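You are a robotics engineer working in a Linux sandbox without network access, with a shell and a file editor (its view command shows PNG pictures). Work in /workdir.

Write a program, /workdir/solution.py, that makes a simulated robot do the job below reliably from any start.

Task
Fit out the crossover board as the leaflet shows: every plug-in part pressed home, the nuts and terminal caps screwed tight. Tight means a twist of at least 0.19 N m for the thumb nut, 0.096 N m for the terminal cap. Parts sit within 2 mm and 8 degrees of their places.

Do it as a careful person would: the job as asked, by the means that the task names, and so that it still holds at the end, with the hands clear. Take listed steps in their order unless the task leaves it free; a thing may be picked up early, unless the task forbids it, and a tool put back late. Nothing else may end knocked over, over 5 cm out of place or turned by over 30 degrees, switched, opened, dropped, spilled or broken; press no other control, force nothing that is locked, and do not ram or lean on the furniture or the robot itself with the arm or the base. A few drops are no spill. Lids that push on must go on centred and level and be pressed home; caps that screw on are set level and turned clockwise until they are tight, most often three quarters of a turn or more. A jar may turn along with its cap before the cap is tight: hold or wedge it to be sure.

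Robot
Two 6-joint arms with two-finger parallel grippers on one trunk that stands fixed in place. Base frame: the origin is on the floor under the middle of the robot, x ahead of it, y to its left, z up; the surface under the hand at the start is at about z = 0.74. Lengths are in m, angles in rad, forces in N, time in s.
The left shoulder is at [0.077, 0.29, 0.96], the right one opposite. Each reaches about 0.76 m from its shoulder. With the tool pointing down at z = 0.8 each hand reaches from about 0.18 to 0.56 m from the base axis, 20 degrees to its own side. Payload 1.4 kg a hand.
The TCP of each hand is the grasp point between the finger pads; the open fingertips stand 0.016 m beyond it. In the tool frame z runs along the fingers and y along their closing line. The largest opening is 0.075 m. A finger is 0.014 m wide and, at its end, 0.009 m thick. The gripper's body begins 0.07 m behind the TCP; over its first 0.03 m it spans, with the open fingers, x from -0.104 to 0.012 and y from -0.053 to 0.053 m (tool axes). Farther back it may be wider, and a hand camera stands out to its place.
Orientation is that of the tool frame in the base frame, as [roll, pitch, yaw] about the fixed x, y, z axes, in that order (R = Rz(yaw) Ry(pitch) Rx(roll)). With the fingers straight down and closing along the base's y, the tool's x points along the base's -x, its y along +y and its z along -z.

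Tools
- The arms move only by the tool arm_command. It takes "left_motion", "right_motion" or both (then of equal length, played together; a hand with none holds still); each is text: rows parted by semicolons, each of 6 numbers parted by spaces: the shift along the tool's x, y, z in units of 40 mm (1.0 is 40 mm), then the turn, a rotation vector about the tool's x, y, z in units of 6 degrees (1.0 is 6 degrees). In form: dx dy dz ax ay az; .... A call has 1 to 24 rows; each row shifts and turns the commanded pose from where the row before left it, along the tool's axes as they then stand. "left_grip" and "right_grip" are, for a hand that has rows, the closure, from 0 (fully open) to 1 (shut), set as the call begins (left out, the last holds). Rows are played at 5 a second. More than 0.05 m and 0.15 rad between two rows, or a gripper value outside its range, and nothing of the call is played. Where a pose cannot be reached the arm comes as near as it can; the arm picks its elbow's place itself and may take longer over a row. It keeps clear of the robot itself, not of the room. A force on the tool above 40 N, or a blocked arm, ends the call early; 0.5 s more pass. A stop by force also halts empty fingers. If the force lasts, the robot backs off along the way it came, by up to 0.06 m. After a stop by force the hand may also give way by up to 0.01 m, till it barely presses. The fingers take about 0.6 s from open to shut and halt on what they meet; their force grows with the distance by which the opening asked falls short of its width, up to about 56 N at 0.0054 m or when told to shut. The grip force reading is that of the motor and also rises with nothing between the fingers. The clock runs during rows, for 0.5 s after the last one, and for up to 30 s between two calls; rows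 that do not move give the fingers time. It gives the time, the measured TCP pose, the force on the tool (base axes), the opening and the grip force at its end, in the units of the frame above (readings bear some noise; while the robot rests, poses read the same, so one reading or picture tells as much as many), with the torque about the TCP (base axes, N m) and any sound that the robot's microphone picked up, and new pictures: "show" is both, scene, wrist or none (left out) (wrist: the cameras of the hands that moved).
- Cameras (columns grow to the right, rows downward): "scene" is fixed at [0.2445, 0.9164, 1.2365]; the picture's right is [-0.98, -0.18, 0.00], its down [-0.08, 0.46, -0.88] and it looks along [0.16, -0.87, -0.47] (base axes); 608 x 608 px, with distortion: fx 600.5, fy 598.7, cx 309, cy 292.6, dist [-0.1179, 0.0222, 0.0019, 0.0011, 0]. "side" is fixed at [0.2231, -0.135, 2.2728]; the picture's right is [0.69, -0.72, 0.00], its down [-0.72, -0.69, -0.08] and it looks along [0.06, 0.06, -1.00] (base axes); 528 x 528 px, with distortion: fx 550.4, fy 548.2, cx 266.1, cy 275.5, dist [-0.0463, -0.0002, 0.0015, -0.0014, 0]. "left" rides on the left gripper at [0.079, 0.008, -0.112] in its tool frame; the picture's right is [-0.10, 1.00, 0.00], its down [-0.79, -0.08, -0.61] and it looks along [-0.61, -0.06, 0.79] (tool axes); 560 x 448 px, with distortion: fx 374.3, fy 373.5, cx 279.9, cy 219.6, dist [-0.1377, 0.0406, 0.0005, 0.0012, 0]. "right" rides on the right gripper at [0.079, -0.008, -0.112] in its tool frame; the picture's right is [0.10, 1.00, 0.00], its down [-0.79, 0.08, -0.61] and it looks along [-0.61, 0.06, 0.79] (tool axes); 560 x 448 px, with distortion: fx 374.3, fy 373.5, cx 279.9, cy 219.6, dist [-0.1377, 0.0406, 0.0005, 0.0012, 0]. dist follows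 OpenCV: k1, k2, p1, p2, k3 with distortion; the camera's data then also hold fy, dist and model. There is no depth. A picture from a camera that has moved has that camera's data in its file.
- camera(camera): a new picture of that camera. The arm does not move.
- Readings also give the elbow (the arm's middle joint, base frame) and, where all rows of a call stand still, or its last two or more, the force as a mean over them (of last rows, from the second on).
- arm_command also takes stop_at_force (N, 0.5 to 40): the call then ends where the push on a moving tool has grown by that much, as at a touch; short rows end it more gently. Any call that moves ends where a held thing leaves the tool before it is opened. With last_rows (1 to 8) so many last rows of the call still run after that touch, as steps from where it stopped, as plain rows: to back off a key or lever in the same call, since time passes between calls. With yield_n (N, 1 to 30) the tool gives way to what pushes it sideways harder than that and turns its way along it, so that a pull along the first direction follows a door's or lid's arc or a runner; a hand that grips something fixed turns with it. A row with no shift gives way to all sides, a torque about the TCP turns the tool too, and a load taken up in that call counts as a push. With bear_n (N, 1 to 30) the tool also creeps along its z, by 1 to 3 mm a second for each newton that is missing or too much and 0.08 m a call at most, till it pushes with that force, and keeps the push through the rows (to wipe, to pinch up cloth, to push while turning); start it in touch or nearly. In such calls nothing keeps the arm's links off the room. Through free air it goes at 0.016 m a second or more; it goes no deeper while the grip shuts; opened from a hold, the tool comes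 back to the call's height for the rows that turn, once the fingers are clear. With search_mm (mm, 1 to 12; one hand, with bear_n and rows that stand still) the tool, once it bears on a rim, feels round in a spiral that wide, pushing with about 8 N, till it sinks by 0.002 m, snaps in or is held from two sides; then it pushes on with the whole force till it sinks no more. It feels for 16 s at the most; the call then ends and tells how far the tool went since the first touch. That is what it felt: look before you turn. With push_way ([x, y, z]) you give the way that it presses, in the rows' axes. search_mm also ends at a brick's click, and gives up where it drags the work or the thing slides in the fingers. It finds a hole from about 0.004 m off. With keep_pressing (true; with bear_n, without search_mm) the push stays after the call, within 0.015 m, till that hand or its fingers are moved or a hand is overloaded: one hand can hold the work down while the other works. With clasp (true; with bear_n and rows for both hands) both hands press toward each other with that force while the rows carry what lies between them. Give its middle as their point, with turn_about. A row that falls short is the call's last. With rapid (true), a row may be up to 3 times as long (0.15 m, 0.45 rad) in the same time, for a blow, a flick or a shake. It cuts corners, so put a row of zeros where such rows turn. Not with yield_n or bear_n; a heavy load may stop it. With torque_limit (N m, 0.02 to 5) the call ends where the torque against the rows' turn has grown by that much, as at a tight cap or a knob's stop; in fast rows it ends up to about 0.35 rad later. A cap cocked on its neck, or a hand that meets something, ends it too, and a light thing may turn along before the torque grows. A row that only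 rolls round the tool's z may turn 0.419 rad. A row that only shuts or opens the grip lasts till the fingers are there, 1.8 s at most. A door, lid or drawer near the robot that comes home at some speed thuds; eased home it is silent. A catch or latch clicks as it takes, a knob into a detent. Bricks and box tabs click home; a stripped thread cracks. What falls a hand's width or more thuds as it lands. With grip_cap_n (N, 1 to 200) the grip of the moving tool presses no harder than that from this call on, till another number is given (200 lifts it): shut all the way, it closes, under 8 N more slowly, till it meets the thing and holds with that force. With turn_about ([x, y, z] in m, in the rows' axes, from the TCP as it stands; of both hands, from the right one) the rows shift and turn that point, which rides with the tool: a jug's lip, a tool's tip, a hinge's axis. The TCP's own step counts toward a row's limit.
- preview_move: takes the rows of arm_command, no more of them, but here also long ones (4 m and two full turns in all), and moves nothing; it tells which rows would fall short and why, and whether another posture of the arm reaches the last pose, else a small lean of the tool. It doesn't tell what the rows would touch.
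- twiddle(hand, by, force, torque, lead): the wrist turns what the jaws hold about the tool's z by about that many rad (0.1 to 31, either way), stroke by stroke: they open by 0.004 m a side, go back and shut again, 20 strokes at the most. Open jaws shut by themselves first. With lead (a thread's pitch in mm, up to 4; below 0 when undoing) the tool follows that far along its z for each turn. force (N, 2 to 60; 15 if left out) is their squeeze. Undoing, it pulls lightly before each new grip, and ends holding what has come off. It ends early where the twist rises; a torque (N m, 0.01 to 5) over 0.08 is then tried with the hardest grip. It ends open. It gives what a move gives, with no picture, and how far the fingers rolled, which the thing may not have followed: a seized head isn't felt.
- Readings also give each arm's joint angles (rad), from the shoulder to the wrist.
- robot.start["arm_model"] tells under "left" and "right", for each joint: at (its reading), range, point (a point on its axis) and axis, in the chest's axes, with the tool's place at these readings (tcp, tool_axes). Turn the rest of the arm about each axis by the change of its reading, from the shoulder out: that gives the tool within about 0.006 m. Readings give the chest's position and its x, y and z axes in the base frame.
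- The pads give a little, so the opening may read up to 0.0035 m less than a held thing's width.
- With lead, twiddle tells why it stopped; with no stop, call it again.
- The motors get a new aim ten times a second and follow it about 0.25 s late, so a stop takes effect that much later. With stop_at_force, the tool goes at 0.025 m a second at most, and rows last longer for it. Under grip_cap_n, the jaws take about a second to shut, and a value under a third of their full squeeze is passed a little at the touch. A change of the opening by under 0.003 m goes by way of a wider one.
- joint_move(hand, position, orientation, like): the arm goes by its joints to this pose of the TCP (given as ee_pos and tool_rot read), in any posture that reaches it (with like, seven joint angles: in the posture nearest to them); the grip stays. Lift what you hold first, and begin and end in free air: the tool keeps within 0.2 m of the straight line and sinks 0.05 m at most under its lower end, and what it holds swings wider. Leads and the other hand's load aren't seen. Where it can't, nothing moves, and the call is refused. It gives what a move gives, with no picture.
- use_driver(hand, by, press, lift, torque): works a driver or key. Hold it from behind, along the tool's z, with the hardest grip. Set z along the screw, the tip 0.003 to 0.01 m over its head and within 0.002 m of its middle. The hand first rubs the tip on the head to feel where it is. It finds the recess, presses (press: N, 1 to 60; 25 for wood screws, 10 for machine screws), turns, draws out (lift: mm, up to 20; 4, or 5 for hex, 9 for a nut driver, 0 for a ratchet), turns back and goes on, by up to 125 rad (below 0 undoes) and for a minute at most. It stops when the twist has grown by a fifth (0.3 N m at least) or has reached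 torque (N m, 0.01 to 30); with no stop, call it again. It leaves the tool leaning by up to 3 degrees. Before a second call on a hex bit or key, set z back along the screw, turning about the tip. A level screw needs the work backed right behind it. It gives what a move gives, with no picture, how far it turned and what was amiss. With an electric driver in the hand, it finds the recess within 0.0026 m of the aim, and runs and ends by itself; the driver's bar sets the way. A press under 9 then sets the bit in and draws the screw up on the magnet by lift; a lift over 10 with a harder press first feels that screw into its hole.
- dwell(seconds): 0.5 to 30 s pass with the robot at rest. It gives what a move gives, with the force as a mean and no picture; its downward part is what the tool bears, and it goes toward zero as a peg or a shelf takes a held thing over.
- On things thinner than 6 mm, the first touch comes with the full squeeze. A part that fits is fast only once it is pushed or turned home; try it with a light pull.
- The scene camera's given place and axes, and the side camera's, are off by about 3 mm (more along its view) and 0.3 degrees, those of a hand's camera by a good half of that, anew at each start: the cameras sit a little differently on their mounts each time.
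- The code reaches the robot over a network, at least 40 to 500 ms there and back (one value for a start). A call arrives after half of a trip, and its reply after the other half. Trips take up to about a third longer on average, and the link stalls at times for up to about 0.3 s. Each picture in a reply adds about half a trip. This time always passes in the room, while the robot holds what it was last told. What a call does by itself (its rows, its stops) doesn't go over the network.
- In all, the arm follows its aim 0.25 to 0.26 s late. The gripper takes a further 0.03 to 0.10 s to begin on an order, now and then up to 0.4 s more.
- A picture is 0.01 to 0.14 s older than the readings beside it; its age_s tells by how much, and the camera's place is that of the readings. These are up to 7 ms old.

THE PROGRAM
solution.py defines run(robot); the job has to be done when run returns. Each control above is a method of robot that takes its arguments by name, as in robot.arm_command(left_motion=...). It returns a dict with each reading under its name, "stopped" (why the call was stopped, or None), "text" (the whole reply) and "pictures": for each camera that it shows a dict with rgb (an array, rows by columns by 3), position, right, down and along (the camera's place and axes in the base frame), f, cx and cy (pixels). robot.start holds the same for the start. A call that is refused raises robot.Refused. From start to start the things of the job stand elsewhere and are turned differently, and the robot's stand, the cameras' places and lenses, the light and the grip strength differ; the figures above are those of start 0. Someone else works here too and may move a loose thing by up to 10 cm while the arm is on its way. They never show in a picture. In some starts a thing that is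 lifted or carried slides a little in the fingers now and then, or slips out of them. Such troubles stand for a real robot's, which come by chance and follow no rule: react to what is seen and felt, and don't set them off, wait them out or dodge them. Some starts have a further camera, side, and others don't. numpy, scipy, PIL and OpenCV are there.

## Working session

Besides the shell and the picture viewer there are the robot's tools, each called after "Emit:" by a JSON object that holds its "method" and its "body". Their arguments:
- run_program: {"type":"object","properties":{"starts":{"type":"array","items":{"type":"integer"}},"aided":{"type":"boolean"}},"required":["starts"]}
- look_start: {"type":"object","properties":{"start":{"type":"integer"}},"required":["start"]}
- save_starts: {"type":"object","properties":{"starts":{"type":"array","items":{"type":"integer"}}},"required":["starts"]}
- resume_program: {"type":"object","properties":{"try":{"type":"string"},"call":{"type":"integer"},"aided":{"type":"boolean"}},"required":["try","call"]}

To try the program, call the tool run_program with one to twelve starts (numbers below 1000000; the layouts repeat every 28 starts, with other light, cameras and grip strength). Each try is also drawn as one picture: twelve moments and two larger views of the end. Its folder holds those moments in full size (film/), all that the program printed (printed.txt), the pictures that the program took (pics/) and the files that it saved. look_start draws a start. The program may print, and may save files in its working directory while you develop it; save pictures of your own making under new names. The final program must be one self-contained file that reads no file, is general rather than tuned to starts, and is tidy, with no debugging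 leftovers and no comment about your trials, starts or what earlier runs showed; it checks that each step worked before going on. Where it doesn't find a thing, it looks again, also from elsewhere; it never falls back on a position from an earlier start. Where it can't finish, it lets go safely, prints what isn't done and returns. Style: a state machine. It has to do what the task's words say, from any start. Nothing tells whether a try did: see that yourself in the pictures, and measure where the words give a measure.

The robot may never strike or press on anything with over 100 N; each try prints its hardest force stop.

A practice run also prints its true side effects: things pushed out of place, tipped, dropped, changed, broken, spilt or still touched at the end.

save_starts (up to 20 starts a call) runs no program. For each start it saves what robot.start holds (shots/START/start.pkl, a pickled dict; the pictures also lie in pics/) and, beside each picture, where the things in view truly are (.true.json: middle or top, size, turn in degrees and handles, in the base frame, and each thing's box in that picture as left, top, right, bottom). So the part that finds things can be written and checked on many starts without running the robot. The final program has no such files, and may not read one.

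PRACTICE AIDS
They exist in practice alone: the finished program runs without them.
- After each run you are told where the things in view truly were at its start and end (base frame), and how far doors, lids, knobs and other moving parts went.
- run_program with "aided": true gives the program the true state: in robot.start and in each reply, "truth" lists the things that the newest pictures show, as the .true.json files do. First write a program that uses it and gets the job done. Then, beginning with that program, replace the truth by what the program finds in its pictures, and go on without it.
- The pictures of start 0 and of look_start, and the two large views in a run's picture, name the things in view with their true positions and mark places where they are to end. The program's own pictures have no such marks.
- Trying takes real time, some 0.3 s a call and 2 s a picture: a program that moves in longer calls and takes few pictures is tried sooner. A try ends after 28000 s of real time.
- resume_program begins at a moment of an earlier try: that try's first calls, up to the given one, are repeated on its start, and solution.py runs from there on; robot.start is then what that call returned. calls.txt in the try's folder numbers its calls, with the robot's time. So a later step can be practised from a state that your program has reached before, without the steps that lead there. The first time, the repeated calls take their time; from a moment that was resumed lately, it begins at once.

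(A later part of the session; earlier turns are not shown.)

View /workdir/dev/t.png

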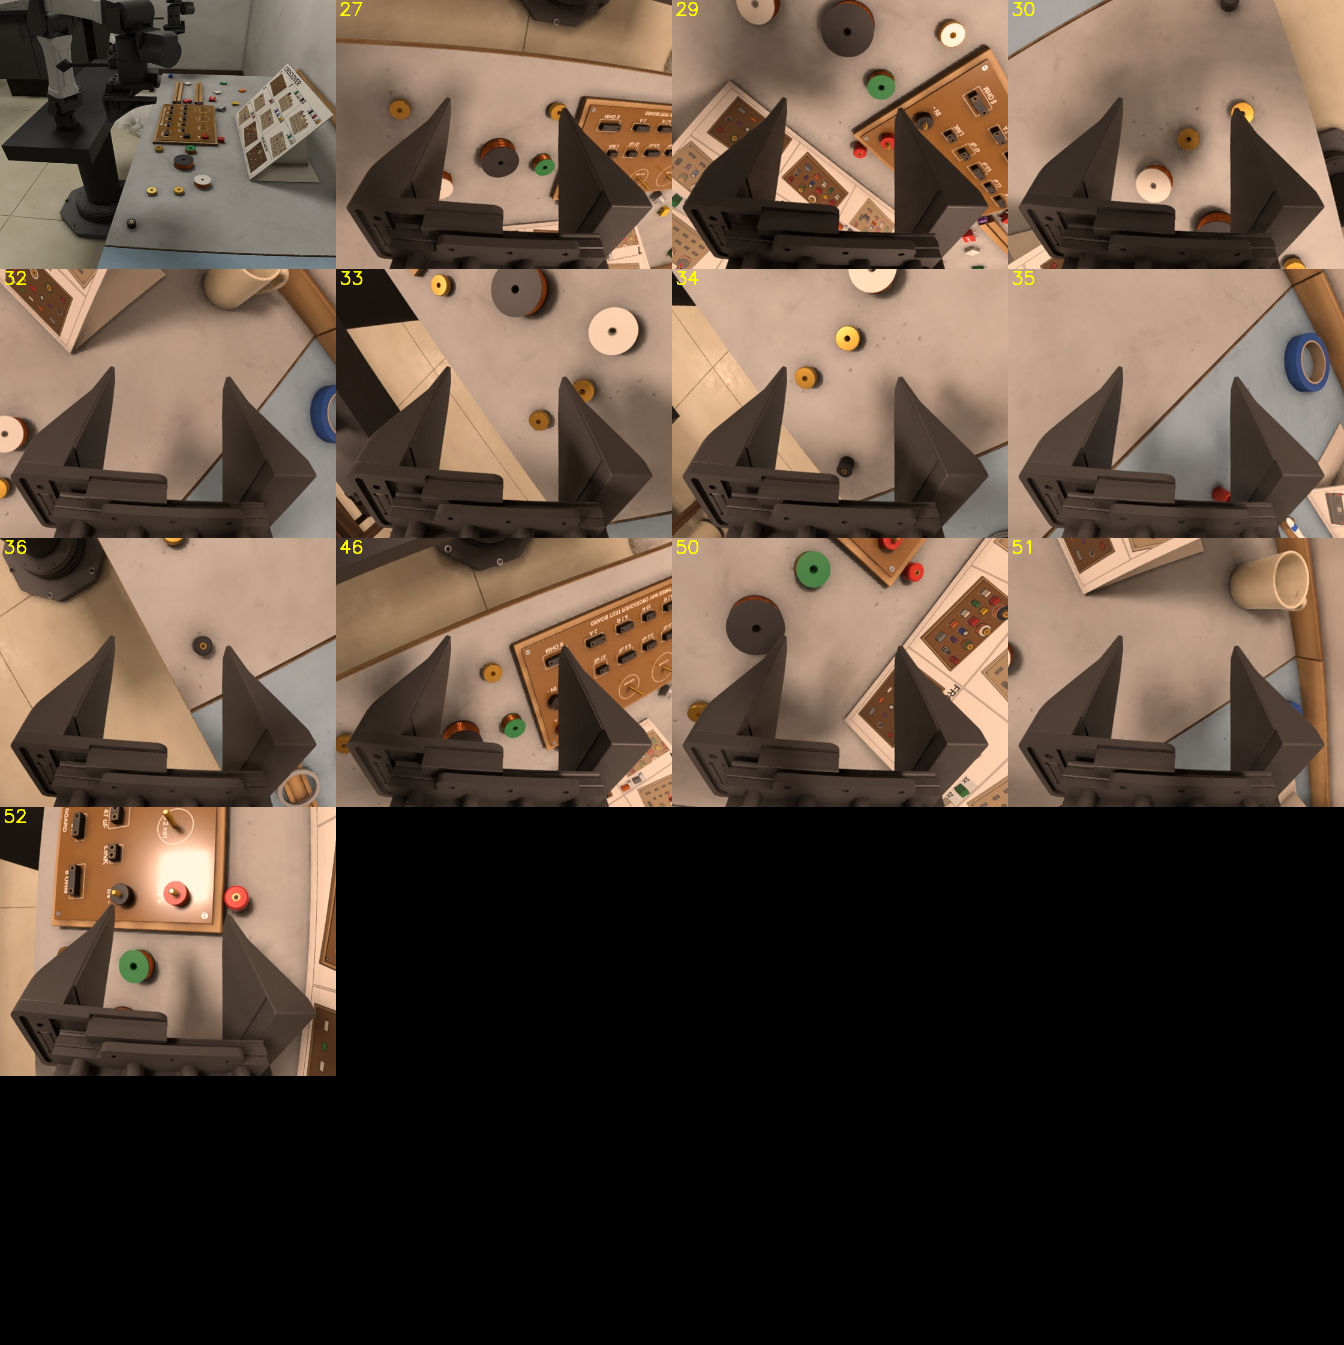

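```bash
cd /workdir && ls src dev | head -100 && wc -l src/*.py && cat src/f_paint.py
```

```text
dev:
aid.py
around.py
ba1.py
base0.py
base1.py
build.py
cam.py
canset.py
cl.py
cs.py
data.py
ed.py
exp1.py
exp10.py
exp11.py
exp12.py
exp2.py
exp3.py
exp4.py
exp5.py
exp6.py
exp7.py
exp8.py
exp9.py
fake.py
fv.py
fv2.py
harness.py
hold.py
kcal.py
kcal2.py
kcal3.py
kin0.py
lag.py
last.py
layouts.pkl
layouts.py
masks.pkl
meas.py
meas2.py
measset.py
mont.py
mos.py
moved.py
only.py
plansim.py
plot.py
rec.py
replay.py
sdata.py
seq.py
sheet.py
sheet_a.png
sheet_b.png
sheet_c.png
sight.py
state.py
stats.py
stockeval.py
stockset.py
t.png
t1.png
t1.py
t10.py
t100.py
t101.py
t102.py
t103.py
t104.py
t105.py
t106.py
t107.py
t108.py
t109.py
t11.py
t110.py
t111.py
t112.py
t113.py
t114.py
t115.py
t116.py
t117.py
t118.py
t119.py
t12.py
t120.py
t121.py
t122.py
t123.py
t13.py
t130.py
t131.py
t132.py
t133.py
t134.py
t135.py
t136.py
t137.py
   135 src/a_geom.py
   147 src/b_model.py
   276 src/c_view.py
   105 src/d_calib.py
    88 src/e_hand.py
   276 src/f_fit.py
    94 src/f_paint.py
    76 src/g_space.py
   282 src/h_rig.py
   199 src/i_move.py
   372 src/j_grasp.py
   263 src/k_see.py
   250 src/l_work.py
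   173 src/m_fit.py
   216 src/n_main.py
  2952 total
from f_fit import *


# ------------------------------------------------- telling things by their colour

HUES = {'red': (1, 9, 0.4), 'orange': (21.5, 4.5, 0.55), 'brass': (39.5, 4, 0.5), 'yellow': (47, 5, 0.6),
        'green': (139, 20, 0.3), 'blue': (225, 12, 0.42), 'purple': (268, 16, 0.3)}
COLOURS = list(HUES) + ['white', 'grey', 'black']


def ramp(value, low, high):
    return np.clip((value - low) / (high - low), 0, 1)


@lru_cache(5)
def tones(view):
    """Pictures of hue, saturation and value (the table's is one), of neutrality, of detail and of the light around."""
    pixels = view.rgb[::5, ::5][view.free[::5, ::5] > 0].astype(np.float32)
    plain = pixels[(np.ptp(pixels, axis=1) < 0.2 * pixels.max(1)) & (pixels.max(1) > 80) & (pixels.max(1) < 252)]
    table = np.median(plain, 0) if len(plain) > 300 else np.float32([170] * 3)
    hsv = cv2.cvtColor(cv2.GaussianBlur(view.rgb.astype(np.float32), (0, 0), 0.7) / table, cv2.COLOR_RGB2HSV)
    neutral = ramp(hsv[..., 1] * np.minimum(hsv[..., 2] / 0.4, 1), 0.24, 0.14)
    fine = np.log(hsv[..., 2] + 0.1)
    detail = np.abs(fine - cv2.GaussianBlur(fine, (0, 0), 2)) * cv2.erode(neutral * view.free, np.ones((5, 5)))
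    around = np.where((view.free > 0) & (neutral > 0.5), 100 * hsv[..., 2], 95)[::4, ::4].clip(65, 255).astype(np.uint8)
    return hsv, neutral, cv2.GaussianBlur(detail, (0, 0), 2), cv2.medianBlur(around, 25)


def paint(view, points):
    """How much each of the points looks like each of the colours; in the lamp's glare brass looks yellow or white."""
    hsv, neutral, detail, around = tones(view)
    uv = view.project(points)
    hue, strength, value = np.moveaxis(sample(hsv, uv, cv2.INTER_NEAREST), -1, 0)
    relative = 100 * value / np.maximum(sample(around, uv / 4), 1)
    neutral, detail = sample(neutral, uv), sample(detail, uv)
    shares = [ramp(np.abs(wrap(hue - middle, 360)), 1.4 * width, 0.7 * width) * ramp(strength, least - 0.12, least)
              * ramp(value, 0.12, 0.25) for middle, width, least in HUES.values()]
    shares += [neutral * ramp(relative, 1.05, 1.22), neutral * ramp(detail, 0.008, 0.025) * ramp(value, 0.3, 0.5),
               neutral * ramp(value, 0.65, 0.5) * ramp(relative, 0.8, 0.6)]
    red, _, blue = np.moveaxis(sample(view.rgb, uv), -1, 0)
    glare = ramp(red, 225, 245) * np.where(red - 40.0 > blue, (np.abs(hue - 50) < 16) * ramp(blue, 50, 80), 0.4 * (blue > 225))
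    shares[COLOURS.index('brass')] = np.maximum(shares[COLOURS.index('brass')], glare)
    return np.stack(shares, -1)


def own_colour(kind, shares):
    """Of the shares of all colours, that which the part has; the colourless coils also show by the orange of their wire."""
    return shares[..., COLOURS.index(kind.colour)] + shares[..., COLOURS.index('orange')] * (kind in (LARGE_COIL, MEDIUM_COIL))


def colour_maps(views, grid, solids):
    """How much of each colour the views show at each point of the grid, and how well they show the point at all."""
    total, weights = np.zeros(grid.shape[:-1] + (len(COLOURS),), np.float32), np.zeros(grid.shape[:-1], np.float32)
    for view in views:
        way = view.eye - grid
        weight = ramp(way[..., 2] / norm(way), 0.55, 0.8) * ramp(norm(way), 520, 300) * view.sees(view.project(grid))
        for solid in solids:
            near = (weight > 0) & np.all(np.abs(grid - solid.centre)[..., :2] < solid.extent[:2] + 3 * solid.extent[2] + 12, -1)
            weight[near] *= ~solid.hides(view.eye, grid[near], 2.5)
        seen = weight > 0
        if seen.any():
            total[seen] += weight[seen, None] * paint(view, grid[seen])
            weights += weight
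    return total, weights


def colour_spots(kind, total, weights, grid, count):
    """The middles of the patches that have the part's colour and about its size, and how clear they are."""
    radius = kind.half[1:].mean() if kind.pitch else kind.half[0]
    amount, weight = (cv2.GaussianBlur(image, (0, 0), 0.5 * radius / (grid[1, 0, 0] - grid[0, 0, 0]))
                      for image in (own_colour(kind, total), weights))
    share, spots = amount / (weight + 0.15) * (weights > 0.05), []
    while share.max() > 0.25 and len(spots) < count:
        spots.append((grid.reshape(-1, 3)[np.argmax(share)], share.max()))
        share[norm(grid - spots[-1][0]) < 1.8 * radius] = 0
    return spots


def likeness(kind, pose, views, solids=()):
    """How much more of the part's colour there is on its body than around it."""
    corners = part_outline(kind, np.zeros(3))[0][:, 2]
    inside, outside = [], []
    for view in views:
        uv = view.project(apply(pose, corners))
        if np.any(uv < -900):
            continue
        hull, middle = cv2.convexHull(uv.astype(np.float32))[:, 0], uv.mean(0)
        rim = (hull + np.linspace(0, 0.75, 4)[:, None, None] * (np.roll(hull, 1, 0) - hull)).reshape(-1, 2) - middle
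        rings = ([0.3 * rim, 0.55 * rim, 0.8 * rim], [rim + 4 * view.scale(pose[:3, 3]) * unit(rim)])
        for shares, ring in zip((inside, outside), rings):
            points = view.eye + view.rays(middle + np.vstack(ring)) * (norm(view.eye - pose[:3, 3]) - 5)
            points = points[view.in_sight(points, solids)]
            shares += list(own_colour(kind, paint(view, points)))
    return np.sum(inside) / (len(inside) + 10) - 0.7 * np.sum(outside) / (len(outside) + 10)
```

```bash
cd /workdir && cat runs/038_start139/printed.txt | tail -30; wc runs/038_start139/log.txt; tail -5 runs/038_start134/log.txt | cut -c1-200
```

```text
PICK: the part has slipped out of the fingers
PICK: the part has slipped out of the fingers
FIT: a move was stopped in row 8 (right hand): the held thing left the tool; the commanded pose is now the measured one
FIT: a move was stopped in row 3 (left hand): the held thing left the tool; the commanded pose is now the measured one
ABORT
  757  8495 48009 runs/038_start139/log.txt
      press True [-0.9, 1.5, -0.1] z -0.1 TRUE [-0.7, 1.4, 0.8] yaw 0 tilt 0 vs 0
    release right off [1.1, -1.3, 0.2] tool x [-0.01, -0.91, -0.42] z [-0.0, 0.42, -0.91]
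    seen cement True 1 0.76 0.0 [0.5, -0.1, -0.4] h 0.0 TRUE [0.2, -0.1, 0.7] yaw 0 tilt 0 vs 0
ABORT
end 1408 3611.6 381.457531319 442 MB
```

```bash
cd /workdir && grep -n -E "^[A-Z]|^  [a-z]|slipped|left the tool|ABORT|^end" runs/038_start139/log.txt | cut -c1-150 | awk 'NR>0' | tail -120
```

```text
57:!!! PICK: the part has slipped out of the fingers
60:    #116 [] stopped (right hand): the held thing left the tool; the commanded pose is now the measured one
168:!!! PICK: the part has slipped out of the fingers
171:    #310 [] stopped (right hand): the held thing left the tool; the commanded pose is now the measured one
199:    #344 [] stopped in row 8 (right hand): the held thing left the tool; the commanded pose is now the measured one
200:!!! FIT: a move was stopped in row 8 (right hand): the held thing left the tool; the commanded pose is now the measured one
225:    #377 ['heard: thud, thud, thud'] stopped in row 3 (left hand): the held thing left the tool; the commanded pose is now the measured one
226:!!! FIT: a move was stopped in row 3 (left hand): the held thing left the tool; the commanded pose is now the measured one
756:ABORT
757:end 1426 3273.1 186.242335424 340 MB
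```

```bash
cd /workdir && cat src/c_view.py | sed -n 1,135p; cat src/e_hand.py
```

```text
from b_model import *
from functools import lru_cache


# ----------------------------------------------------------------- pictures

class View:
    """A picture, with its camera's pose in the board frame, a mask of what the gripper leaves free,
    and the things that may stand in the way."""

    def __init__(self, picture, pose):
        self.rgb = np.ascontiguousarray(picture['rgb'])
        self.pose = pose
        self.focal = np.array([picture['f'], picture.get('fy', picture['f'])])
        self.centre = np.array([picture['cx'], picture['cy']])
        self.dist = np.array(picture.get('dist', np.zeros(5)), float)
        self.free = np.ones(self.rgb.shape[:2], np.uint8)
        self.hands = []

    @property
    @lru_cache(5)
    def light(self):
        return np.log(self.rgb.astype(np.float32) + 25)

    @property
    def eye(self):
        return self.pose[:3, 3]

    def pixels(self, local):
        """Pixels of points in the camera's frame; points behind or far beside it land outside the picture."""
        depth = np.maximum(local[..., 2], 1e-3)
        x, y = local[..., 0] / depth, local[..., 1] / depth
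        r2 = x * x + y * y
        k1, k2, p1, p2 = self.dist[:4]
        gain = 1 + np.minimum(r2, 1.5) * (k1 + k2 * np.minimum(r2, 1.5))
        uv = np.stack([x * gain + 2 * p1 * x * y + p2 * (r2 + 2 * x * x),
                       y * gain + 2 * p2 * x * y + p1 * (r2 + 2 * y * y)], -1)
        return np.where(r2[..., None] < 4, uv * self.focal + self.centre, -999.0)

    def project(self, points):
        return self.pixels((points - self.eye) @ self.pose[:3, :3])

    def rays(self, uv):
        uv = np.asarray(uv, float)
        K = np.array([[self.focal[0], 0, self.centre[0]], [0, self.focal[1], self.centre[1]], [0, 0, 1]])
        flat = cv2.undistortPoints(uv.reshape(-1, 1, 2), K, self.dist).reshape(uv.shape)
        return unit(np.concatenate([flat, np.ones(uv.shape[:-1] + (1,))], -1)) @ self.pose[:3, :3].T

    def sees(self, uv):
        return sample(self.free, uv, cv2.INTER_NEAREST) > 0

    def in_sight(self, points, solids=()):
        """Whether the points lie in the picture, hidden neither by a hand nor by one of the solids."""
        uv = self.project(points)
        seen = np.all((uv > 4) & (uv < np.array(self.rgb.shape[1::-1]) - 5), -1)
        for thing in self.hands + list(solids):
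            seen[seen] = ~thing.hides(self.eye, points[seen], 0.3)
        return seen

    def cover(self, balls):
        """Mask out what the balls (rows of x, y, z and radius) may hide."""
        local = (balls[:, :3] - self.eye) @ self.pose[:3, :3]
        for (u, v), depth, radius in zip(self.pixels(local), local[:, 2], balls[:, 3] + 10):
            if u > -900 and depth > radius:
                cv2.circle(self.free, (int(u), int(v)), int(self.focal[0] * radius / depth), 0, -1)

    def scale(self, point):
        """Pixels per mm at a point."""
        return self.focal[0] / norm(point - self.eye)


def sample(image, uv, how=cv2.INTER_LINEAR):
    flat = uv.reshape(-1, 2).astype(np.float32)
    rows = np.zeros((len(flat) // 512 + 1) * 512 * 2, np.float32).reshape(-1, 2)
    rows[:len(flat)] = flat
    out = cv2.remap(image, rows.reshape(-1, 512, 2), None, how)
    return out.reshape((-1,) + image.shape[2:])[:len(flat)].reshape(uv.shape[:-1] + image.shape[2:])


def camera_pose(picture):
    return frame(picture['right'], picture['along'], 1000 * np.asarray(picture['position']))


def stroke(a, b, count=6):
    return np.linspace(a, b, count)


def arcs(centre, radius, pieces, count=6):
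    angles = 2 * np.pi * (np.arange(pieces)[:, None] + np.linspace(0.08, 0.92, count)) / pieces
    return list(np.asarray(centre) + radius * np.stack([np.cos(angles), np.sin(angles), 0 * angles], -1))


def normals(uv):
    """Unit normals to strokes of pixels."""
    along = unit(np.gradient(uv, axis=-2))
    return np.stack([along[..., 1], -along[..., 0]], -1)


def profiles(image, uv, across, weights, offsets):
    """The picture across each stroke, averaged along the stroke."""
    values = sample(image, uv[:, :, None] + across[:, :, None] * offsets[:, None])
    weights = (weights / (weights.sum(1, keepdims=True) + 1e-9)).astype(np.float32)
    return np.einsum('nk,nk...->n...', weights, values)


def peaks(response, offsets, preference):
    """Offset and height of the best peak of each row."""
    inner = response[:, 1:-1]
    is_peak = (inner >= response[:, :-2]) & (inner > response[:, 2:])
    best = np.argmax(np.where(is_peak, inner * preference[1:-1], -1), 1)
    rows = np.arange(len(response))
    left, top, right = (response[rows, best + k] for k in range(3))
    fraction = np.clip(0.5 * (left - right) / np.minimum(left - 2 * top + right, -1e-9), -0.5, 0.5)
    return offsets[best + 1] + fraction * (offsets[1] - offsets[0]), top * is_peak[rows, best]


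# --------------------------------------------------------- finding the board

def board_marks():
    """Strokes along the board's white print, and along the brass rings of its sockets."""
    lines, rings = [], []
    for place in PLACES:
        x, y, (half_x, half_y, _) = place.x, place.y, place.kind.half + 1.8
        if place.kind.pitch:
            for side in (-1, 1):
                lines.append(stroke([x - half_x + 1.5, y + side * half_y, 0], [x + half_x - 1.5, y + side * half_y, 0]))
                for end in (-1, 1):
                    lines.append(stroke([x + side * half_x, y + end, 0], [x + side * half_x, y + end * (half_y - 1.5), 0]))
                rings += arcs([x, y + side * place.kind.pitch / 2, SOCKET_TOP], 2.6, 4)
        elif place.z == 0:
            lines += arcs([x, y, 0], half_x - 0.6, 12)
    return np.array(lines), np.array(rings)


PRINT_LINES, BRASS_RINGS = board_marks()
from d_calib import *


# ----------------------------------------------------------------- the hand
# Tool frame, with a finger's y counted outwards from its pad. A finger looks like a wedge whose web sweeps back,
# and needs the room of a stack of blocks.

OPEN = 75.0
FINGER_Z = np.array([-68, -52, -40, -20, -12, 0, 8, 14, 16.0])
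FINGER_BACK = np.array([-100, -90, -59, -38, -30.5, -19.5, -12, -7, -6])
FINGER_INNER = np.array([4.5, 4.5, 3.6, 1.7, 1.2, 0.45, 0.1, 0.4, 0.9])
FINGER_OUTER = np.array([25, 24.8, 19.9, 11.5, 8.2, 5.5, 4.6, 3, 1.7])
FINGER_FRONT, FINGER_TIP = 6.0, 16.0
HAND_BODY = [block((-104, 9), (-45, 45), (-98, -61)), block((-76, -12), (-32, 32), (-200, -98), True)]
HAND_CAMERA = block((0, 104), (-24, 24), (-142, -100))
FINGER_BLOCKS = [block((-7, 7), (0, 9), (-14, 16)), block((-29.5, 7), (0.3, 9), (-14, 3.5)), block((-7, 7), (0, 12), (-14, -11.3)),
                 block((-54, 7), (1.3, 18), (-34, -14)), block((-97, 7), (3, 25), (-62, -34)),
                 Solid(shift([-8.6, 2.5, 6.2]) @ turn(1, 42 * DEG), [3.8, 2.5, 7.5])]
FINGER_POINTS = np.array([(x, y, z) for xs, ys, z in [
    ((-7, 0, 7), (0, 9), 16), ((-7, 7), (0, 9), 10), ((-11.5,), (0, 4.5), 8.5), ((7, -14, -22, -29.5), (0.3, 9), 3.5),
    ((7, -29.5), (0.3, 9), -4), ((7, -7), (12,), -11.3), ((7, -5, -17, -29), (18,), -14), ((7,), (0,), -14),
    ((-41, -54), (1.3, 9.5, 18), -14), ((7, -54), (1.3, 18), -24), ((7, -20, -47), (25,), -34),
    ((-68, -82, -97), (3, 14, 25), -34), ((7, -97), (3, 25), -50)]
    for x in xs for y in ys], float)
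BODY_BALLS = np.array([(x, y, -80, 21) for x in (-88, -60, -32, -6) for y in (-32, 0, 32)]
                      + [(-44, 0, -122, 34), (25, 0, -122, 12), (52, 0, -122, 14), (79, 0, -124, 23)], float)


def hand_balls(opening):
    """The hand as balls: rows of x, y, z and radius."""
    finger = np.c_[FINGER_POINTS + [0, opening / 2, 0], np.zeros(len(FINGER_POINTS))]
    return np.vstack([finger, finger * [1, -1, 1, 1], BODY_BALLS])


def wedge_distance(points, opening):
    x, z, out = points[..., 0], points[..., 2], np.abs(points[..., 1]) - opening / 2
    return np.max([x - FINGER_FRONT, 0.7 * (np.interp(z, FINGER_Z, FINGER_BACK) - x), z - FINGER_TIP, FINGER_Z[0] - z,
                   -out, 0.93 * (out - np.interp(z, FINGER_Z, FINGER_OUTER))], 0)


def hand_distance(points, opening):
    folded = np.stack([points[..., 0], np.abs(points[..., 1]) - opening / 2, points[..., 2]], -1)
    return np.min([solid.distance(folded) for solid in FINGER_BLOCKS]
                  + [solid.distance(points) for solid in HAND_BODY + [HAND_CAMERA]], 0)


class Hand:
    """A hand at some pose, as a thing that hides others."""

    def __init__(self, pose, opening):
        self.pose, self.opening = pose, opening

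    def hides(self, eye, points, margin=0.0):
        back = inv(self.pose)
        eye, points = apply(back, eye), apply(back, points)
        steps = np.cumsum(np.geomspace(1, 6, 45))
        along = np.minimum(steps, norm(eye - points)[..., None] - 30)
        way = points[..., None, :] + unit(eye - points)[..., None, :] * along[..., None]
        hidden = np.any(wedge_distance(way, self.opening + 2) < margin + 0.6, -1)
        return hidden | np.any([solid.hides(eye, points, margin) for solid in HAND_BODY], 0)


def hand_mask(view, mount, opening):
    """Which pixels of a hand's camera look past that hand."""
    rings = [[(x, opening / 2 + y, z) for x in (FINGER_FRONT, back) for y in (0, outer)]
             for z, back, outer in zip(FINGER_Z, FINGER_BACK, FINGER_OUTER)]
    pieces = [np.array(a + b) * [1, sign, 1] for a, b in zip(rings, rings[1:]) for sign in (1, -1)]
    pieces += [np.array([(x, y + step, z) for x in (7, -60) for step in (0, 15) for z in (-62, -95)], float)
               for y in range(-45, 45, 15)]
    covered = np.zeros(view.rgb.shape[:2], np.uint8)
    for piece in pieces:
        uv = view.pixels(apply(inv(mount), piece))
        cv2.fillConvexPoly(covered, cv2.convexHull(uv[uv[:, 0] > -900].round().astype(np.int32)), 1)
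    return 1 - cv2.dilate(covered, cv2.getStructuringElement(cv2.MORPH_ELLIPSE, (9, 9)))


def hand_outline(side, opening):
    """Strokes along the open hand's outline, as its own camera sees it."""
    strokes = []
    for sign in (1, -1):
        outer = np.c_[np.full(len(FINGER_Z), FINGER_FRONT), sign * (opening / 2 + FINGER_OUTER), FINGER_Z]
        inner = np.c_[FINGER_BACK, sign * (opening / 2 + FINGER_INNER), FINGER_Z]
        strokes += [stroke(line[k], line[k + 1], 8)[1:-1] for line, first in ((outer, 1), (inner, 3))
                    for k in range(first, 7)]
        strokes.append(stroke(*[[FINGER_FRONT, sign * (opening / 2 + y), 15.9] for y in (0.9, 1.7)]))
    mirror = [1, 1 if side == 'left' else -1, 1]
    ledges = [((6, 8, -63.05), (6, 14, -63.05)), ((6, 15, -63.05), (6, 21, -63.05)), ((3, -4, -72.1), (3, -16, -72.1))]
    return np.array(strokes + [stroke(a, b) * mirror for a, b in ledges])
```

```bash
cd /workdir && sed -n 150,240p runs/038_start139/log.txt | cut -c1-190; echo ......; tail -25 runs/038_start139/log.txt | cut -c1-190
```

```text
    swing #285 left 150.0 got 132.4 z 29.2 tilt -0.91 op 24.8 stopped
    swing #287 left 17.5 got 148.6 z 29.2 tilt -0.91 op 23.9 
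      wrench #287 False 0.4
    swing #289 left 150.0 got 1.3 z 28.8 tilt -0.91 op 25.3 stopped
    swing #291 left 40.0 got 6.7 z 28.8 tilt -0.91 op 24.1 stopped
    swing #292 left 40.0 got 9.0 z 28.8 tilt -0.91 op 24.1 stopped
      wrench #292 True 0.36
    seen thumb  True 1 0.74 0.93 [0.1, -0.0, -0.3] h 0.0 TRUE [-0.4, -0.3, 0.6] yaw -6 tilt 0 vs 0
#294 t798 cpu31 LOCATE thumb nut
      top [9.9, 0.0, 0.0]
    measure thumb nut 2 True [117.6, -164.9, -11.2] up [-0.01, 0.01, 1.0] score 1.74  oriented
      top [14.3, 0.0, 0.0]
    measure thumb nut 3 True [117.6, -165.0, -11.0] up [-0.0, -0.0, 1.0] score 1.73  oriented
#300 t809 cpu33 PICK 
    pick right closing [0.26, 0.97, -0.0] z [0.49, -0.13, -0.86] at [-8.0, 2.1, 14.3] down -0.87
    refit #301 0.76 [1.2, -0.0, 0.2, 0.0, 0.1, 0.1]
    settle #305 [-0.1, 0.4, 1.6]
    took #307 right [26.0, 26.0] 24.0
!!! PICK: the part has slipped out of the fingers
#308 t822 cpu33 RECOVER 
#309 t824 cpu33 SEARCH thumb nut
    #310 [] stopped (right hand): the held thing left the tool; the commanded pose is now the measured one
    stock 7 [('thumb ', [114.0, -157.0], 2.2)]
#317 t840 cpu34 LOCATE thumb nut
    measure thumb nut 2 False [114.5, -156.5, -3.8] up [-1.0, -0.0, 0.01] score 1.2 rough 
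      top [7.8, 0.0, 0.0]
    measure thumb nut 3 True [117.3, -156.3, -8.3] up [-0.62, 0.13, 0.77] score 1.59  oriented
#321 t849 cpu36 PICK 
    pick right closing [0.67, 0.6, 0.44] z [0.72, -0.39, -0.57] at [-8.3, 4.5, 6.5] down -0.94
    refit #322 0.76 [0.5, -0.1, 0.6, 0.8, -0.2, -0.8]
    took #326 right [13.0, 29.1] 25.6
    refit #327 0.53 [0.8, 0.8, -0.5, -2.3, 2.5, 2.4]
      hold 0.4  UNSTEADY [-0.0, 0.0, -0.3, -0.1, -0.0, 0.0] TRUE [-3.2, -1.4, 2.9] yaw 18 tilt 40 vs 31
#327 t864 cpu37 SET_DOWN 
    refit #328 0.58 [-1.8, 1.5, -0.3, -0.2, -0.5, 0.0]
      hold 0.45   [-0.1, 0.0, -0.2, -0.2, -0.1, 0.0] TRUE [-1.1, -2.3, 2.0] yaw 15 tilt 25 vs 0
    release right off [-11.4, -77.4, -30.1] tool x [-0.36, -0.53, -0.77] z [0.43, 0.64, -0.64]
    laid [50.6, -201.4, -8.1]
#332 t874 cpu38 LOCATE thumb nut
      top [12.0, 0.0, 0.0]
    measure thumb nut 2 True [50.3, -204.7, -9.7] up [-0.01, -0.01, 1.0] score 1.78  oriented
#335 t881 cpu39 PICK 
    pick right closing [0.0, 1.0, 0.0] z [0.51, -0.0, -0.86] at [-8.3, 0.0, 14.2] down -0.87
    refit #336 0.76 [0.3, -1.1, -0.0, -0.0, 0.1, -0.0]
    took #341 right [26.0, 26.0] 24.0
    refit #342 0.75 [0.2, -0.2, -0.4, -0.2, 0.7, 0.0]
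      hold 0.74   [-0.1, -0.1, -0.2, -0.0, 0.2, 0.0] TRUE [-1.0, 0.6, 1.0] yaw -74 tilt 1 vs 1
#342 t895 cpu39 DECIDE 
#342 t895 cpu39 FIT 
    #344 [] stopped in row 8 (right hand): the held thing left the tool; the commanded pose is now the measured one
!!! FIT: a move was stopped in row 8 (right hand): the held thing left the tool; the commanded pose is now the measured one
#344 t898 cpu39 RECOVER 
#345 t899 cpu39 SEARCH thumb nut
    stock 8 [('thumb ', [30.0, -223.0], 2.4)]
#354 t918 cpu41 LOCATE thumb nut
      top [4.1, 10.7, 12.8]
    measure thumb nut 2 True [29.1, -223.5, -10.0] up [-0.01, 0.01, -1.0] score 1.57 rough oriented
      top [8.3, 16.8, 17.5]
    measure thumb nut 3 True [29.2, -223.4, -10.0] up [-0.01, 0.01, -1.0] score 1.62  oriented
#358 t927 cpu43 PICK 
    pick right closing [-1.0, 0.0, 0.0] z [-0.0, -0.01, 1.0] at [0.0, 0.1, -11.5] down -1.0
    refit #359 0.6 [1.4, -1.5, -0.0, -0.2, -0.0, 0.1]
    took #364 right [26.0, 26.0] 24.0
    refit #365 0.69 [-0.3, 1.0, 0.1, -2.7, 0.3, -0.0]
      hold 0.5   [-0.2, 0.3, 0.1, -0.0, 0.0, -0.0] TRUE [-0.4, -0.0, 1.4] yaw -13 tilt 180 vs 179
#365 t939 cpu44 DECIDE 
    pass closing [-0.0, -1.0, 0.0] z [-0.57, 0.0, -0.82] at [9.5, -0.0, 13.5]
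    refit #367 0.6 [-0.2, 0.7, -0.1, -3.0, 0.1, -0.0]
      hold 0.54   [-0.2, 0.3, 0.2, -0.1, 0.0, -0.0] TRUE [0.3, -2.2, 1.3] yaw -2 tilt 100 vs 101
    refit #367 0.7 [1.0, 1.3, -1.6, 0.6, -0.2, 0.0]
    took #373 left [26.0, 26.0] 23.9
    refit #375 0.76 [-0.3, -0.0, -0.1, -0.4, 1.4, 0.0]
      hold 0.72   [0.0, 0.0, -0.1, -0.1, 0.1, 0.0] TRUE [-0.9, -0.9, 0.1] yaw -3 tilt 100 vs 100
#375 t956 cpu44 DECIDE 
#375 t956 cpu44 FIT 
    #377 ['heard: thud, thud, thud'] stopped in row 3 (left hand): the held thing left the tool; the commanded pose is now the measured one
!!! FIT: a move was stopped in row 3 (left hand): the held thing left the tool; the commanded pose is now the measured one
#377 t958 cpu44 RECOVER 
#378 t959 cpu44 SEARCH thumb nut
    stock 6 []
#389 t978 cpu46 LOCATE thumb nut
    measure box capacitor 2 True [112.5, 222.5, -11.4] up [-1.0, -0.0, -0.01] score 1.73  
    measure can capacitor 2 True [172.5, 233.1, -7.6] up [-0.96, -0.28, 0.01] score 1.43  
#392 t986 cpu47 LOCATE thumb nut
#392 t986 cpu47 SEARCH thumb nut
    stock 26 [('tweete', [-107.0, 474.0], 2.4), ('box ca', [111.0, 222.0], 2.3), ('film c', [-121.0, 284.0], 2.3), ('link p', [13.0, 382.0], 2.2), ('red te', [-115.0, -354.0], 2.2), ('film c
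#426 t1068 cpu55 LOCATE thumb nut
    measure box capacitor 2 True [111.8, 222.4, -11.0] up [-1.0, -0.0, -0.01] score 1.6 rough 
    measure box capacitor 3 True [110.9, 222.3, -9.8] up [-1.0, -0.01, 0.0] score 1.56  oriented
    measure can capacitor 3 True [169.6, 233.4, -4.7] up [0.96, -0.28, -0.01] score 1.34  
#430 t1086 cpu57 LOCATE thumb nut
......
#1224 t2800 cpu155 SEARCH thumb nut
    stock 26 []
#1264 t2896 cpu161 LOCATE thumb nut
#1264 t2896 cpu161 SEARCH thumb nut
    short #1294 right 18.0 [0.0, -36.0, 39.0, -59.0, 2.0, -8.0]
    short #1296 right 11.3 [2.0, -6.0, -28.0, 8.0, -2.0, 9.0]
    stock 26 []
#1300 t2978 cpu167 LOCATE thumb nut
#1300 t2978 cpu167 SEARCH thumb nut
    stock 26 []
#1335 t3061 cpu173 LOCATE thumb nut
#1335 t3061 cpu173 SEARCH thumb nut
    short #1364 right 6.1 [1.0, -18.0, 1.0, -1.0, 3.0, -4.0]
    stock 26 [('thumb ', [-100.0, -98.0], 1.2)]
#1371 t3146 cpu178 LOCATE thumb nut
    measure thumb nut 2 False [-99.6, -98.0, -1.8] up [-1.0, 0.0, 0.0] score 0.2 rough 
    measure thumb nut 3 False [-99.6, -98.0, -1.8] up [-1.0, 0.0, 0.0] score 0.2 rough 
#1376 t3159 cpu180 SEARCH thumb nut
    stock 6 []
#1387 t3179 cpu181 LOCATE thumb nut
#1387 t3179 cpu181 SEARCH thumb nut
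    short #1392 left 9.4 [1.0, 4.0, -9.0, 8.0, -1.0, 5.0]
    stock 26 []
ABORT
end 1426 3273.1 186.242335424 340 MB
```

```bash
cd /workdir && cat src/h_rig.py
```

```text
from g_space import *
import re


# ----------------------------------------------------------------- the arms

STICTION = np.array([3.0, 7.0, 5.0, 4.0, 4.5, 4.5]) * 1e-3
STIFFNESS = np.array([80, 80, 80, 10, 10, 10.0])
ROW_UNITS = np.repeat([40, 6 * DEG], 3)
ROW_SHIFT, ROW_TURN = 42.0, 0.135


class Trouble(Exception):
    """A step did not work out."""


class Arm:
    """One arm: its readings, the aim that its motors hold, and what it carries.

    Adrift means that the controller has changed the aim by itself, so that it is only roughly known; the record of it
    also wanders a little with each move since the arm was last anchored."""

    def __init__(self, side, calibration, reply):
        self.side, self.calibration = side, calibration
        self.joints = self.aim = inverse(inv(ARM_BASE[side]) @ read_pose(reply, side))
        self.heading = self.sense = np.zeros(6)
        self.trim = np.eye(4)
        self.load = self.clear_opening = None
        self.adrift, self.moves = False, 0
        self.read(reply)

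    def read(self, reply):
        joints = inverse(inv(ARM_BASE[self.side]) @ read_pose(reply, self.side))
        self.sense = np.clip(self.sense + self.heading * np.abs(joints - self.joints) / 0.003, -1, 1)
        self.joints, self.readings = joints, list(reply[self.side + '_joint angles'])
        self.opening = 1000 * reply[self.side + '_grip_width']
        self.force = np.array(reply.get(self.side + '_mean force', reply[self.side + '_wrist_force']), float)

    def aim_through(self, aims):
        """The rows of arm_command that take the motors through these aims."""
        aims = np.vstack([self.aim, aims])
        for step in np.diff(aims, axis=0):
            self.heading = np.where(np.abs(step) > 0.0005, np.sign(step), self.heading)
        self.aim, self.moves = aims[-1], self.moves + 1
        poses = forward(aims)
        rows = untwist(inv(poses[:-1]) @ poses[1:]) / ROW_UNITS
        return ';'.join(' '.join(f'{value:.6f}' for value in row) for row in rows)

    @property
    def pose(self):
        return self.calibration.tool(self.side, self.joints, self.sense) @ self.trim

    @property
    def has_lost_load(self):
        return bool(self.load) and self.opening < 4

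    @property
    def mount(self):
        return self.calibration.arms[self.side]['mount']

    @property
    def hand(self):
        return Hand(self.pose, self.opening)

    def solve(self, pose):
        return self.calibration.joints(self.side, pose @ inv(self.trim))

    def tool(self, joints):
        return self.calibration.tool(self.side, joints)

    @property
    def foot(self):
        return self.calibration.arms[self.side]['foot']

    def posture(self, joints):
        """The angles that the joints truly have at these readings."""
        return inverse(inv(self.foot) @ self.tool(joints))

    def leeway(self, joints):
        """How far the joints keep from the ends of their ranges, both as read and truly."""
        return np.minimum(joint_room(joints), joint_room(self.posture(joints)) + 0.02)

    def links(self, joints):
        return place_balls(self.foot, link_balls(self.posture(joints)))

    def balls(self, joints, opening=None):
        """The whole arm, with what it carries, as balls."""
        hand = hand_balls(self.opening if opening is None else opening)
        if self.load:
            hand = np.vstack([hand, place_balls(self.load.in_hand, part_balls(self.load.kind))])
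        return np.concatenate([self.links(joints), place_balls(self.tool(joints), hand)], -2)

    @staticmethod
    def spares_itself(joints):
        """Whether the hand keeps clear of its own arm, and the wrist of the arm's base."""
        links = link_balls(joints)
        return ((ball_gaps(place_balls(forward(joints), BODY_BALLS[[0, 2, -1]]), links[:, :6]) > 5)
                & (links[:, 6, 0] * np.cos(joints[:, 0]) + links[:, 6, 1] * np.sin(joints[:, 0]) > 90))

    def can_take(self, joints, room=0.05):
        """Whether the joints are in range, with the hand clear of its own arm."""
        fine = joint_room(joints) > room
        fine[fine] = self.leeway(joints[fine]) > room
        fine[fine] = self.spares_itself(joints[fine])
        return fine

    def strain(self, joints, point, force, torque=(0, 0, 0)):
        """How far beyond the joints the motors have to aim for a force (N) at a point of the tool, and a torque (N m)."""
        poses = self.tool(joints[..., None, :] + 1e-4 * np.vstack([np.zeros(6), np.eye(6)])) @ shift(point)
        moves = untwist(inv(poses[..., :1, :, :]) @ poses[..., 1:, :, :]) / 1e-4
        axes = np.swapaxes(poses[..., 0, :3, :3], -1, -2)
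        wrench = np.concatenate([axes @ np.multiply(force, 1e-3)[..., None], axes @ np.asarray(torque, float)[..., None]], -2)
        return (moves @ wrench)[..., 0] / STIFFNESS

    def sag(self, joints):
        """How far beyond the joints the motors have to aim to bear what the hand holds."""
        if not (self.load and self.load.kind.weight):
            return 0 * joints
        return self.strain(joints, self.load.in_hand[:3, 3], self.load.kind.weight * EZ)

    @property
    def slack(self):
        """By how much friction, or a touch, keeps the joints from the aim."""
        return self.aim - self.joints - self.sag(self.joints)

    @property
    def overreach(self):
        """The part of the slack that friction cannot account for."""
        return self.slack - np.clip(self.slack, -2 * STICTION, 2 * STICTION)

    @property
    def is_at_aim(self):
        return np.abs(self.overreach).max() < 0.003

    def aims(self, path):
        """Aims that draw the joints along the path in spite of their friction and their load."""
        slack, aims = self.slack - self.overreach, []
        for joints, step in zip(path, np.diff(np.vstack([self.joints, path]), axis=0)):
            slack = np.clip(slack + 1.5 * step, np.minimum(slack, -STICTION), np.maximum(slack, STICTION))
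            aims.append(joints + slack)
        return np.array(aims) + self.sag(path)


def pace(paths, speed=1.0):
    """Dense joint paths of any lengths as rows of one length that start and end gently."""
    fine = np.linspace(0, 1, 400)

    def at(path, shares):
        return np.stack([np.interp(shares, np.linspace(0, 1, len(path)), column) for column in path.T], -1)

    effort = 1e-6
    for path in paths.values():
        joints = at(path, fine)
        poses = forward(joints)
        steps = untwist(inv(poses[:-1]) @ poses[1:])
        turns = np.maximum(norm(steps[:, 3:]), np.abs(np.diff(joints, axis=0)).max(1))
        effort = np.maximum(effort, np.maximum(norm(steps[:, :3]) / ROW_SHIFT, turns / ROW_TURN))
    spent = np.concatenate([[0], np.cumsum(effort)])
    count = int(spent[-1] / speed * 1.1 + 1.7)
    weights = np.minimum(1, 0.5 * np.minimum(np.arange(count) + 1.2, count - np.arange(count)))
    shares = np.interp(np.cumsum(weights) / weights.sum() * spent[-1], spent, fine)
    return {key: at(path, shares) for key, path in paths.items()}


class Rig:
    """Both arms, moved and read in the board frame."""

    def __init__(self, robot):
        self.robot = robot
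        self.calibration = Calibration()
        self.sounds = []
        self.arms = [Arm(side, self.calibration, robot.start) for side in SIDES]

    def other(self, arm):
        return self.arms[1 - self.arms.index(arm)]

    def call(self, tool, **arguments):
        reply = getattr(self.robot, tool)(**arguments)
        for arm in self.arms:
            arm.read(reply)
        self.sounds += re.findall(r'\w+', ' '.join(re.findall('heard:(.*)', reply['text'])))
        return reply

    def play(self, aims, grips=None, hold=0, show='none', expected=(), **options):
        """Send the motors through the aims; grips are openings in mm. Only the expected reasons may stop them short."""
        aims = {arm: np.vstack([rows] + [rows[-1:]] * hold) for arm, rows in aims.items()}
        count = len(next(iter(aims.values())))
        for first in range(0, count, 24):
            arguments = {arm.side + '_grip': float(np.clip(1 - opening / OPEN, 0, 1)) for arm, opening in (grips or {}).items()}
            before = {arm: arm.aim for arm in aims}
            for arm, rows in aims.items():
                arguments[arm.side + '_motion'] = arm.aim_through(rows[first:first + 24])
            try:
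                reply = self.call('arm_command', show=show if first + 24 >= count else 'none', **arguments, **options)
            except self.robot.Refused as refusal:
                for arm in aims:
                    arm.aim = before[arm]
                raise Trouble(f'a move was refused: {refusal}')
            for arm in aims:
                arm.adrift |= f'{arm.side} hand out of reach' in reply['text']
            if reply['stopped']:
                arrived = 'blocked' in reply['stopped'] and first + 24 >= count and all(arm.is_at_aim for arm in aims)
                for arm in aims:
                    arm.aim, arm.moves = arm.joints.copy(), np.inf
                if not (arrived or any(reason in reply['stopped'] for reason in expected)):
                    raise Trouble('a move was ' + reply['stopped'])
                break
        if any(arm.has_lost_load for arm in self.arms):
            raise Trouble('the part has slipped out of the fingers')
        return reply

    def anchor(self, arm):
        """Give an arm in free air a known aim again, if it needs that."""
        if arm.adrift or arm.moves > 8:
            aim = arm.joints + arm.sag(arm.joints)
            pose = ARM_BASE[arm.side] @ forward(aim)
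            try:
                self.call('joint_move', hand=arm.side, position=(pose[:3, 3] / 1000).tolist(), like=arm.readings,
                          orientation=Rotation.from_matrix(pose[:3, :3]).as_euler('xyz').tolist())
                arm.aim, arm.adrift, arm.moves = aim, False, 0
            except self.robot.Refused:
                arm.aim = arm.aim - arm.overreach * arm.adrift

    def follow(self, paths, speed=1.0, **options):
        """Move the arms together along joint paths."""
        rows = pace({arm: np.vstack([arm.joints + arm.overreach, arm.joints, path]) for arm, path in paths.items()}, speed)
        return self.play({arm: arm.aims(path) for arm, path in rows.items()}, **options)

    def press(self, arm, point, force, torque=(0, 0, 0), rows=3, **options):
        """Stay put, and build up a force at a point of the tool, and a torque."""
        goal = arm.joints + arm.strain(arm.joints, point, force, torque)
        return self.play({arm: np.linspace(arm.aim, goal, rows + 1)[1:]}, hold=2, expected=['blocked'], **options)

    def line(self, arm, pose):
        path = arm.solve(between(arm.pose, pose, 8))
        if arm.leeway(path).min() < -0.02:
            raise Trouble('a pose is out of reach')
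        return path

    def slide(self, arm, pose, speed=0.3, **options):
        """Move the tool on a straight line."""
        return self.follow({arm: self.line(arm, pose)}, speed, **options)

    def settle(self, arm, pose):
        """Nudge the fingertips, by a few mm at a time, to where the tool pose puts them; returns the miss that is left."""
        for allowed in (1, 1, 1.5, 3, np.inf):
            miss = apply(pose, FINGER_TIP * EZ) - apply(arm.pose, FINGER_TIP * EZ)
            if norm(miss) < allowed:
                return miss
            step = arm.solve(shift(0.8 * miss / max(norm(miss) / 4, 1)) @ arm.pose) - arm.solve(arm.pose)
            against = np.clip(arm.slack, -STICTION, STICTION) * (arm.slack * step < 0)
            self.play({arm: (arm.aim + step - against)[None]}, hold=1)

    def grip(self, arm, opening, **options):
        return self.play({arm: arm.aim[None]}, {arm: opening}, **options)

    def view(self, arm, picture):
        view = View(picture, arm.pose @ arm.mount)
        view.free = hand_mask(view, arm.mount, arm.opening + 2 * bool(arm.load))
        view.cover(np.vstack([arm.links(arm.joints)[:6], self.other(arm).balls(self.other(arm).joints)]))
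        view.hands = [each.hand for each in self.arms]
        return view

    def learn(self, arm, view, solids):
        """Look for the board in a fresh view; where it shows, improve the calibration and the view's pose."""
        calibration, side = self.calibration, arm.side
        if view.sees(view.project(PRINT_LINES[:, 2])).sum() < 14:
            return False
        found = track_board(view, solids, np.clip(2 * calibration.doubt(side, arm.joints), 1.5, 8))
        if found is None:
            found = track_board(view, solids, 8)
            if found is None or found[2] < max(35, 0.85 * found[3]):
                return False
        pose, information = found[:2]
        calibration.add(side, arm.joints, arm.sense, pose, information)
        calibration.fit(1)
        expected = calibration.camera(side, arm.joints, arm.sense) @ PIVOT
        gain = np.linalg.solve(information + np.linalg.inv(3 * calibration.MISFIT), information)
        view.pose = expected @ twist(gain @ untwist(inv(expected) @ pose @ PIVOT)) @ inv(PIVOT)
        arm.trim = inv(calibration.tool(side, arm.joints, arm.sense)) @ view.pose @ inv(arm.mount)
        view.hands = [each.hand for each in self.arms]
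        return True
```

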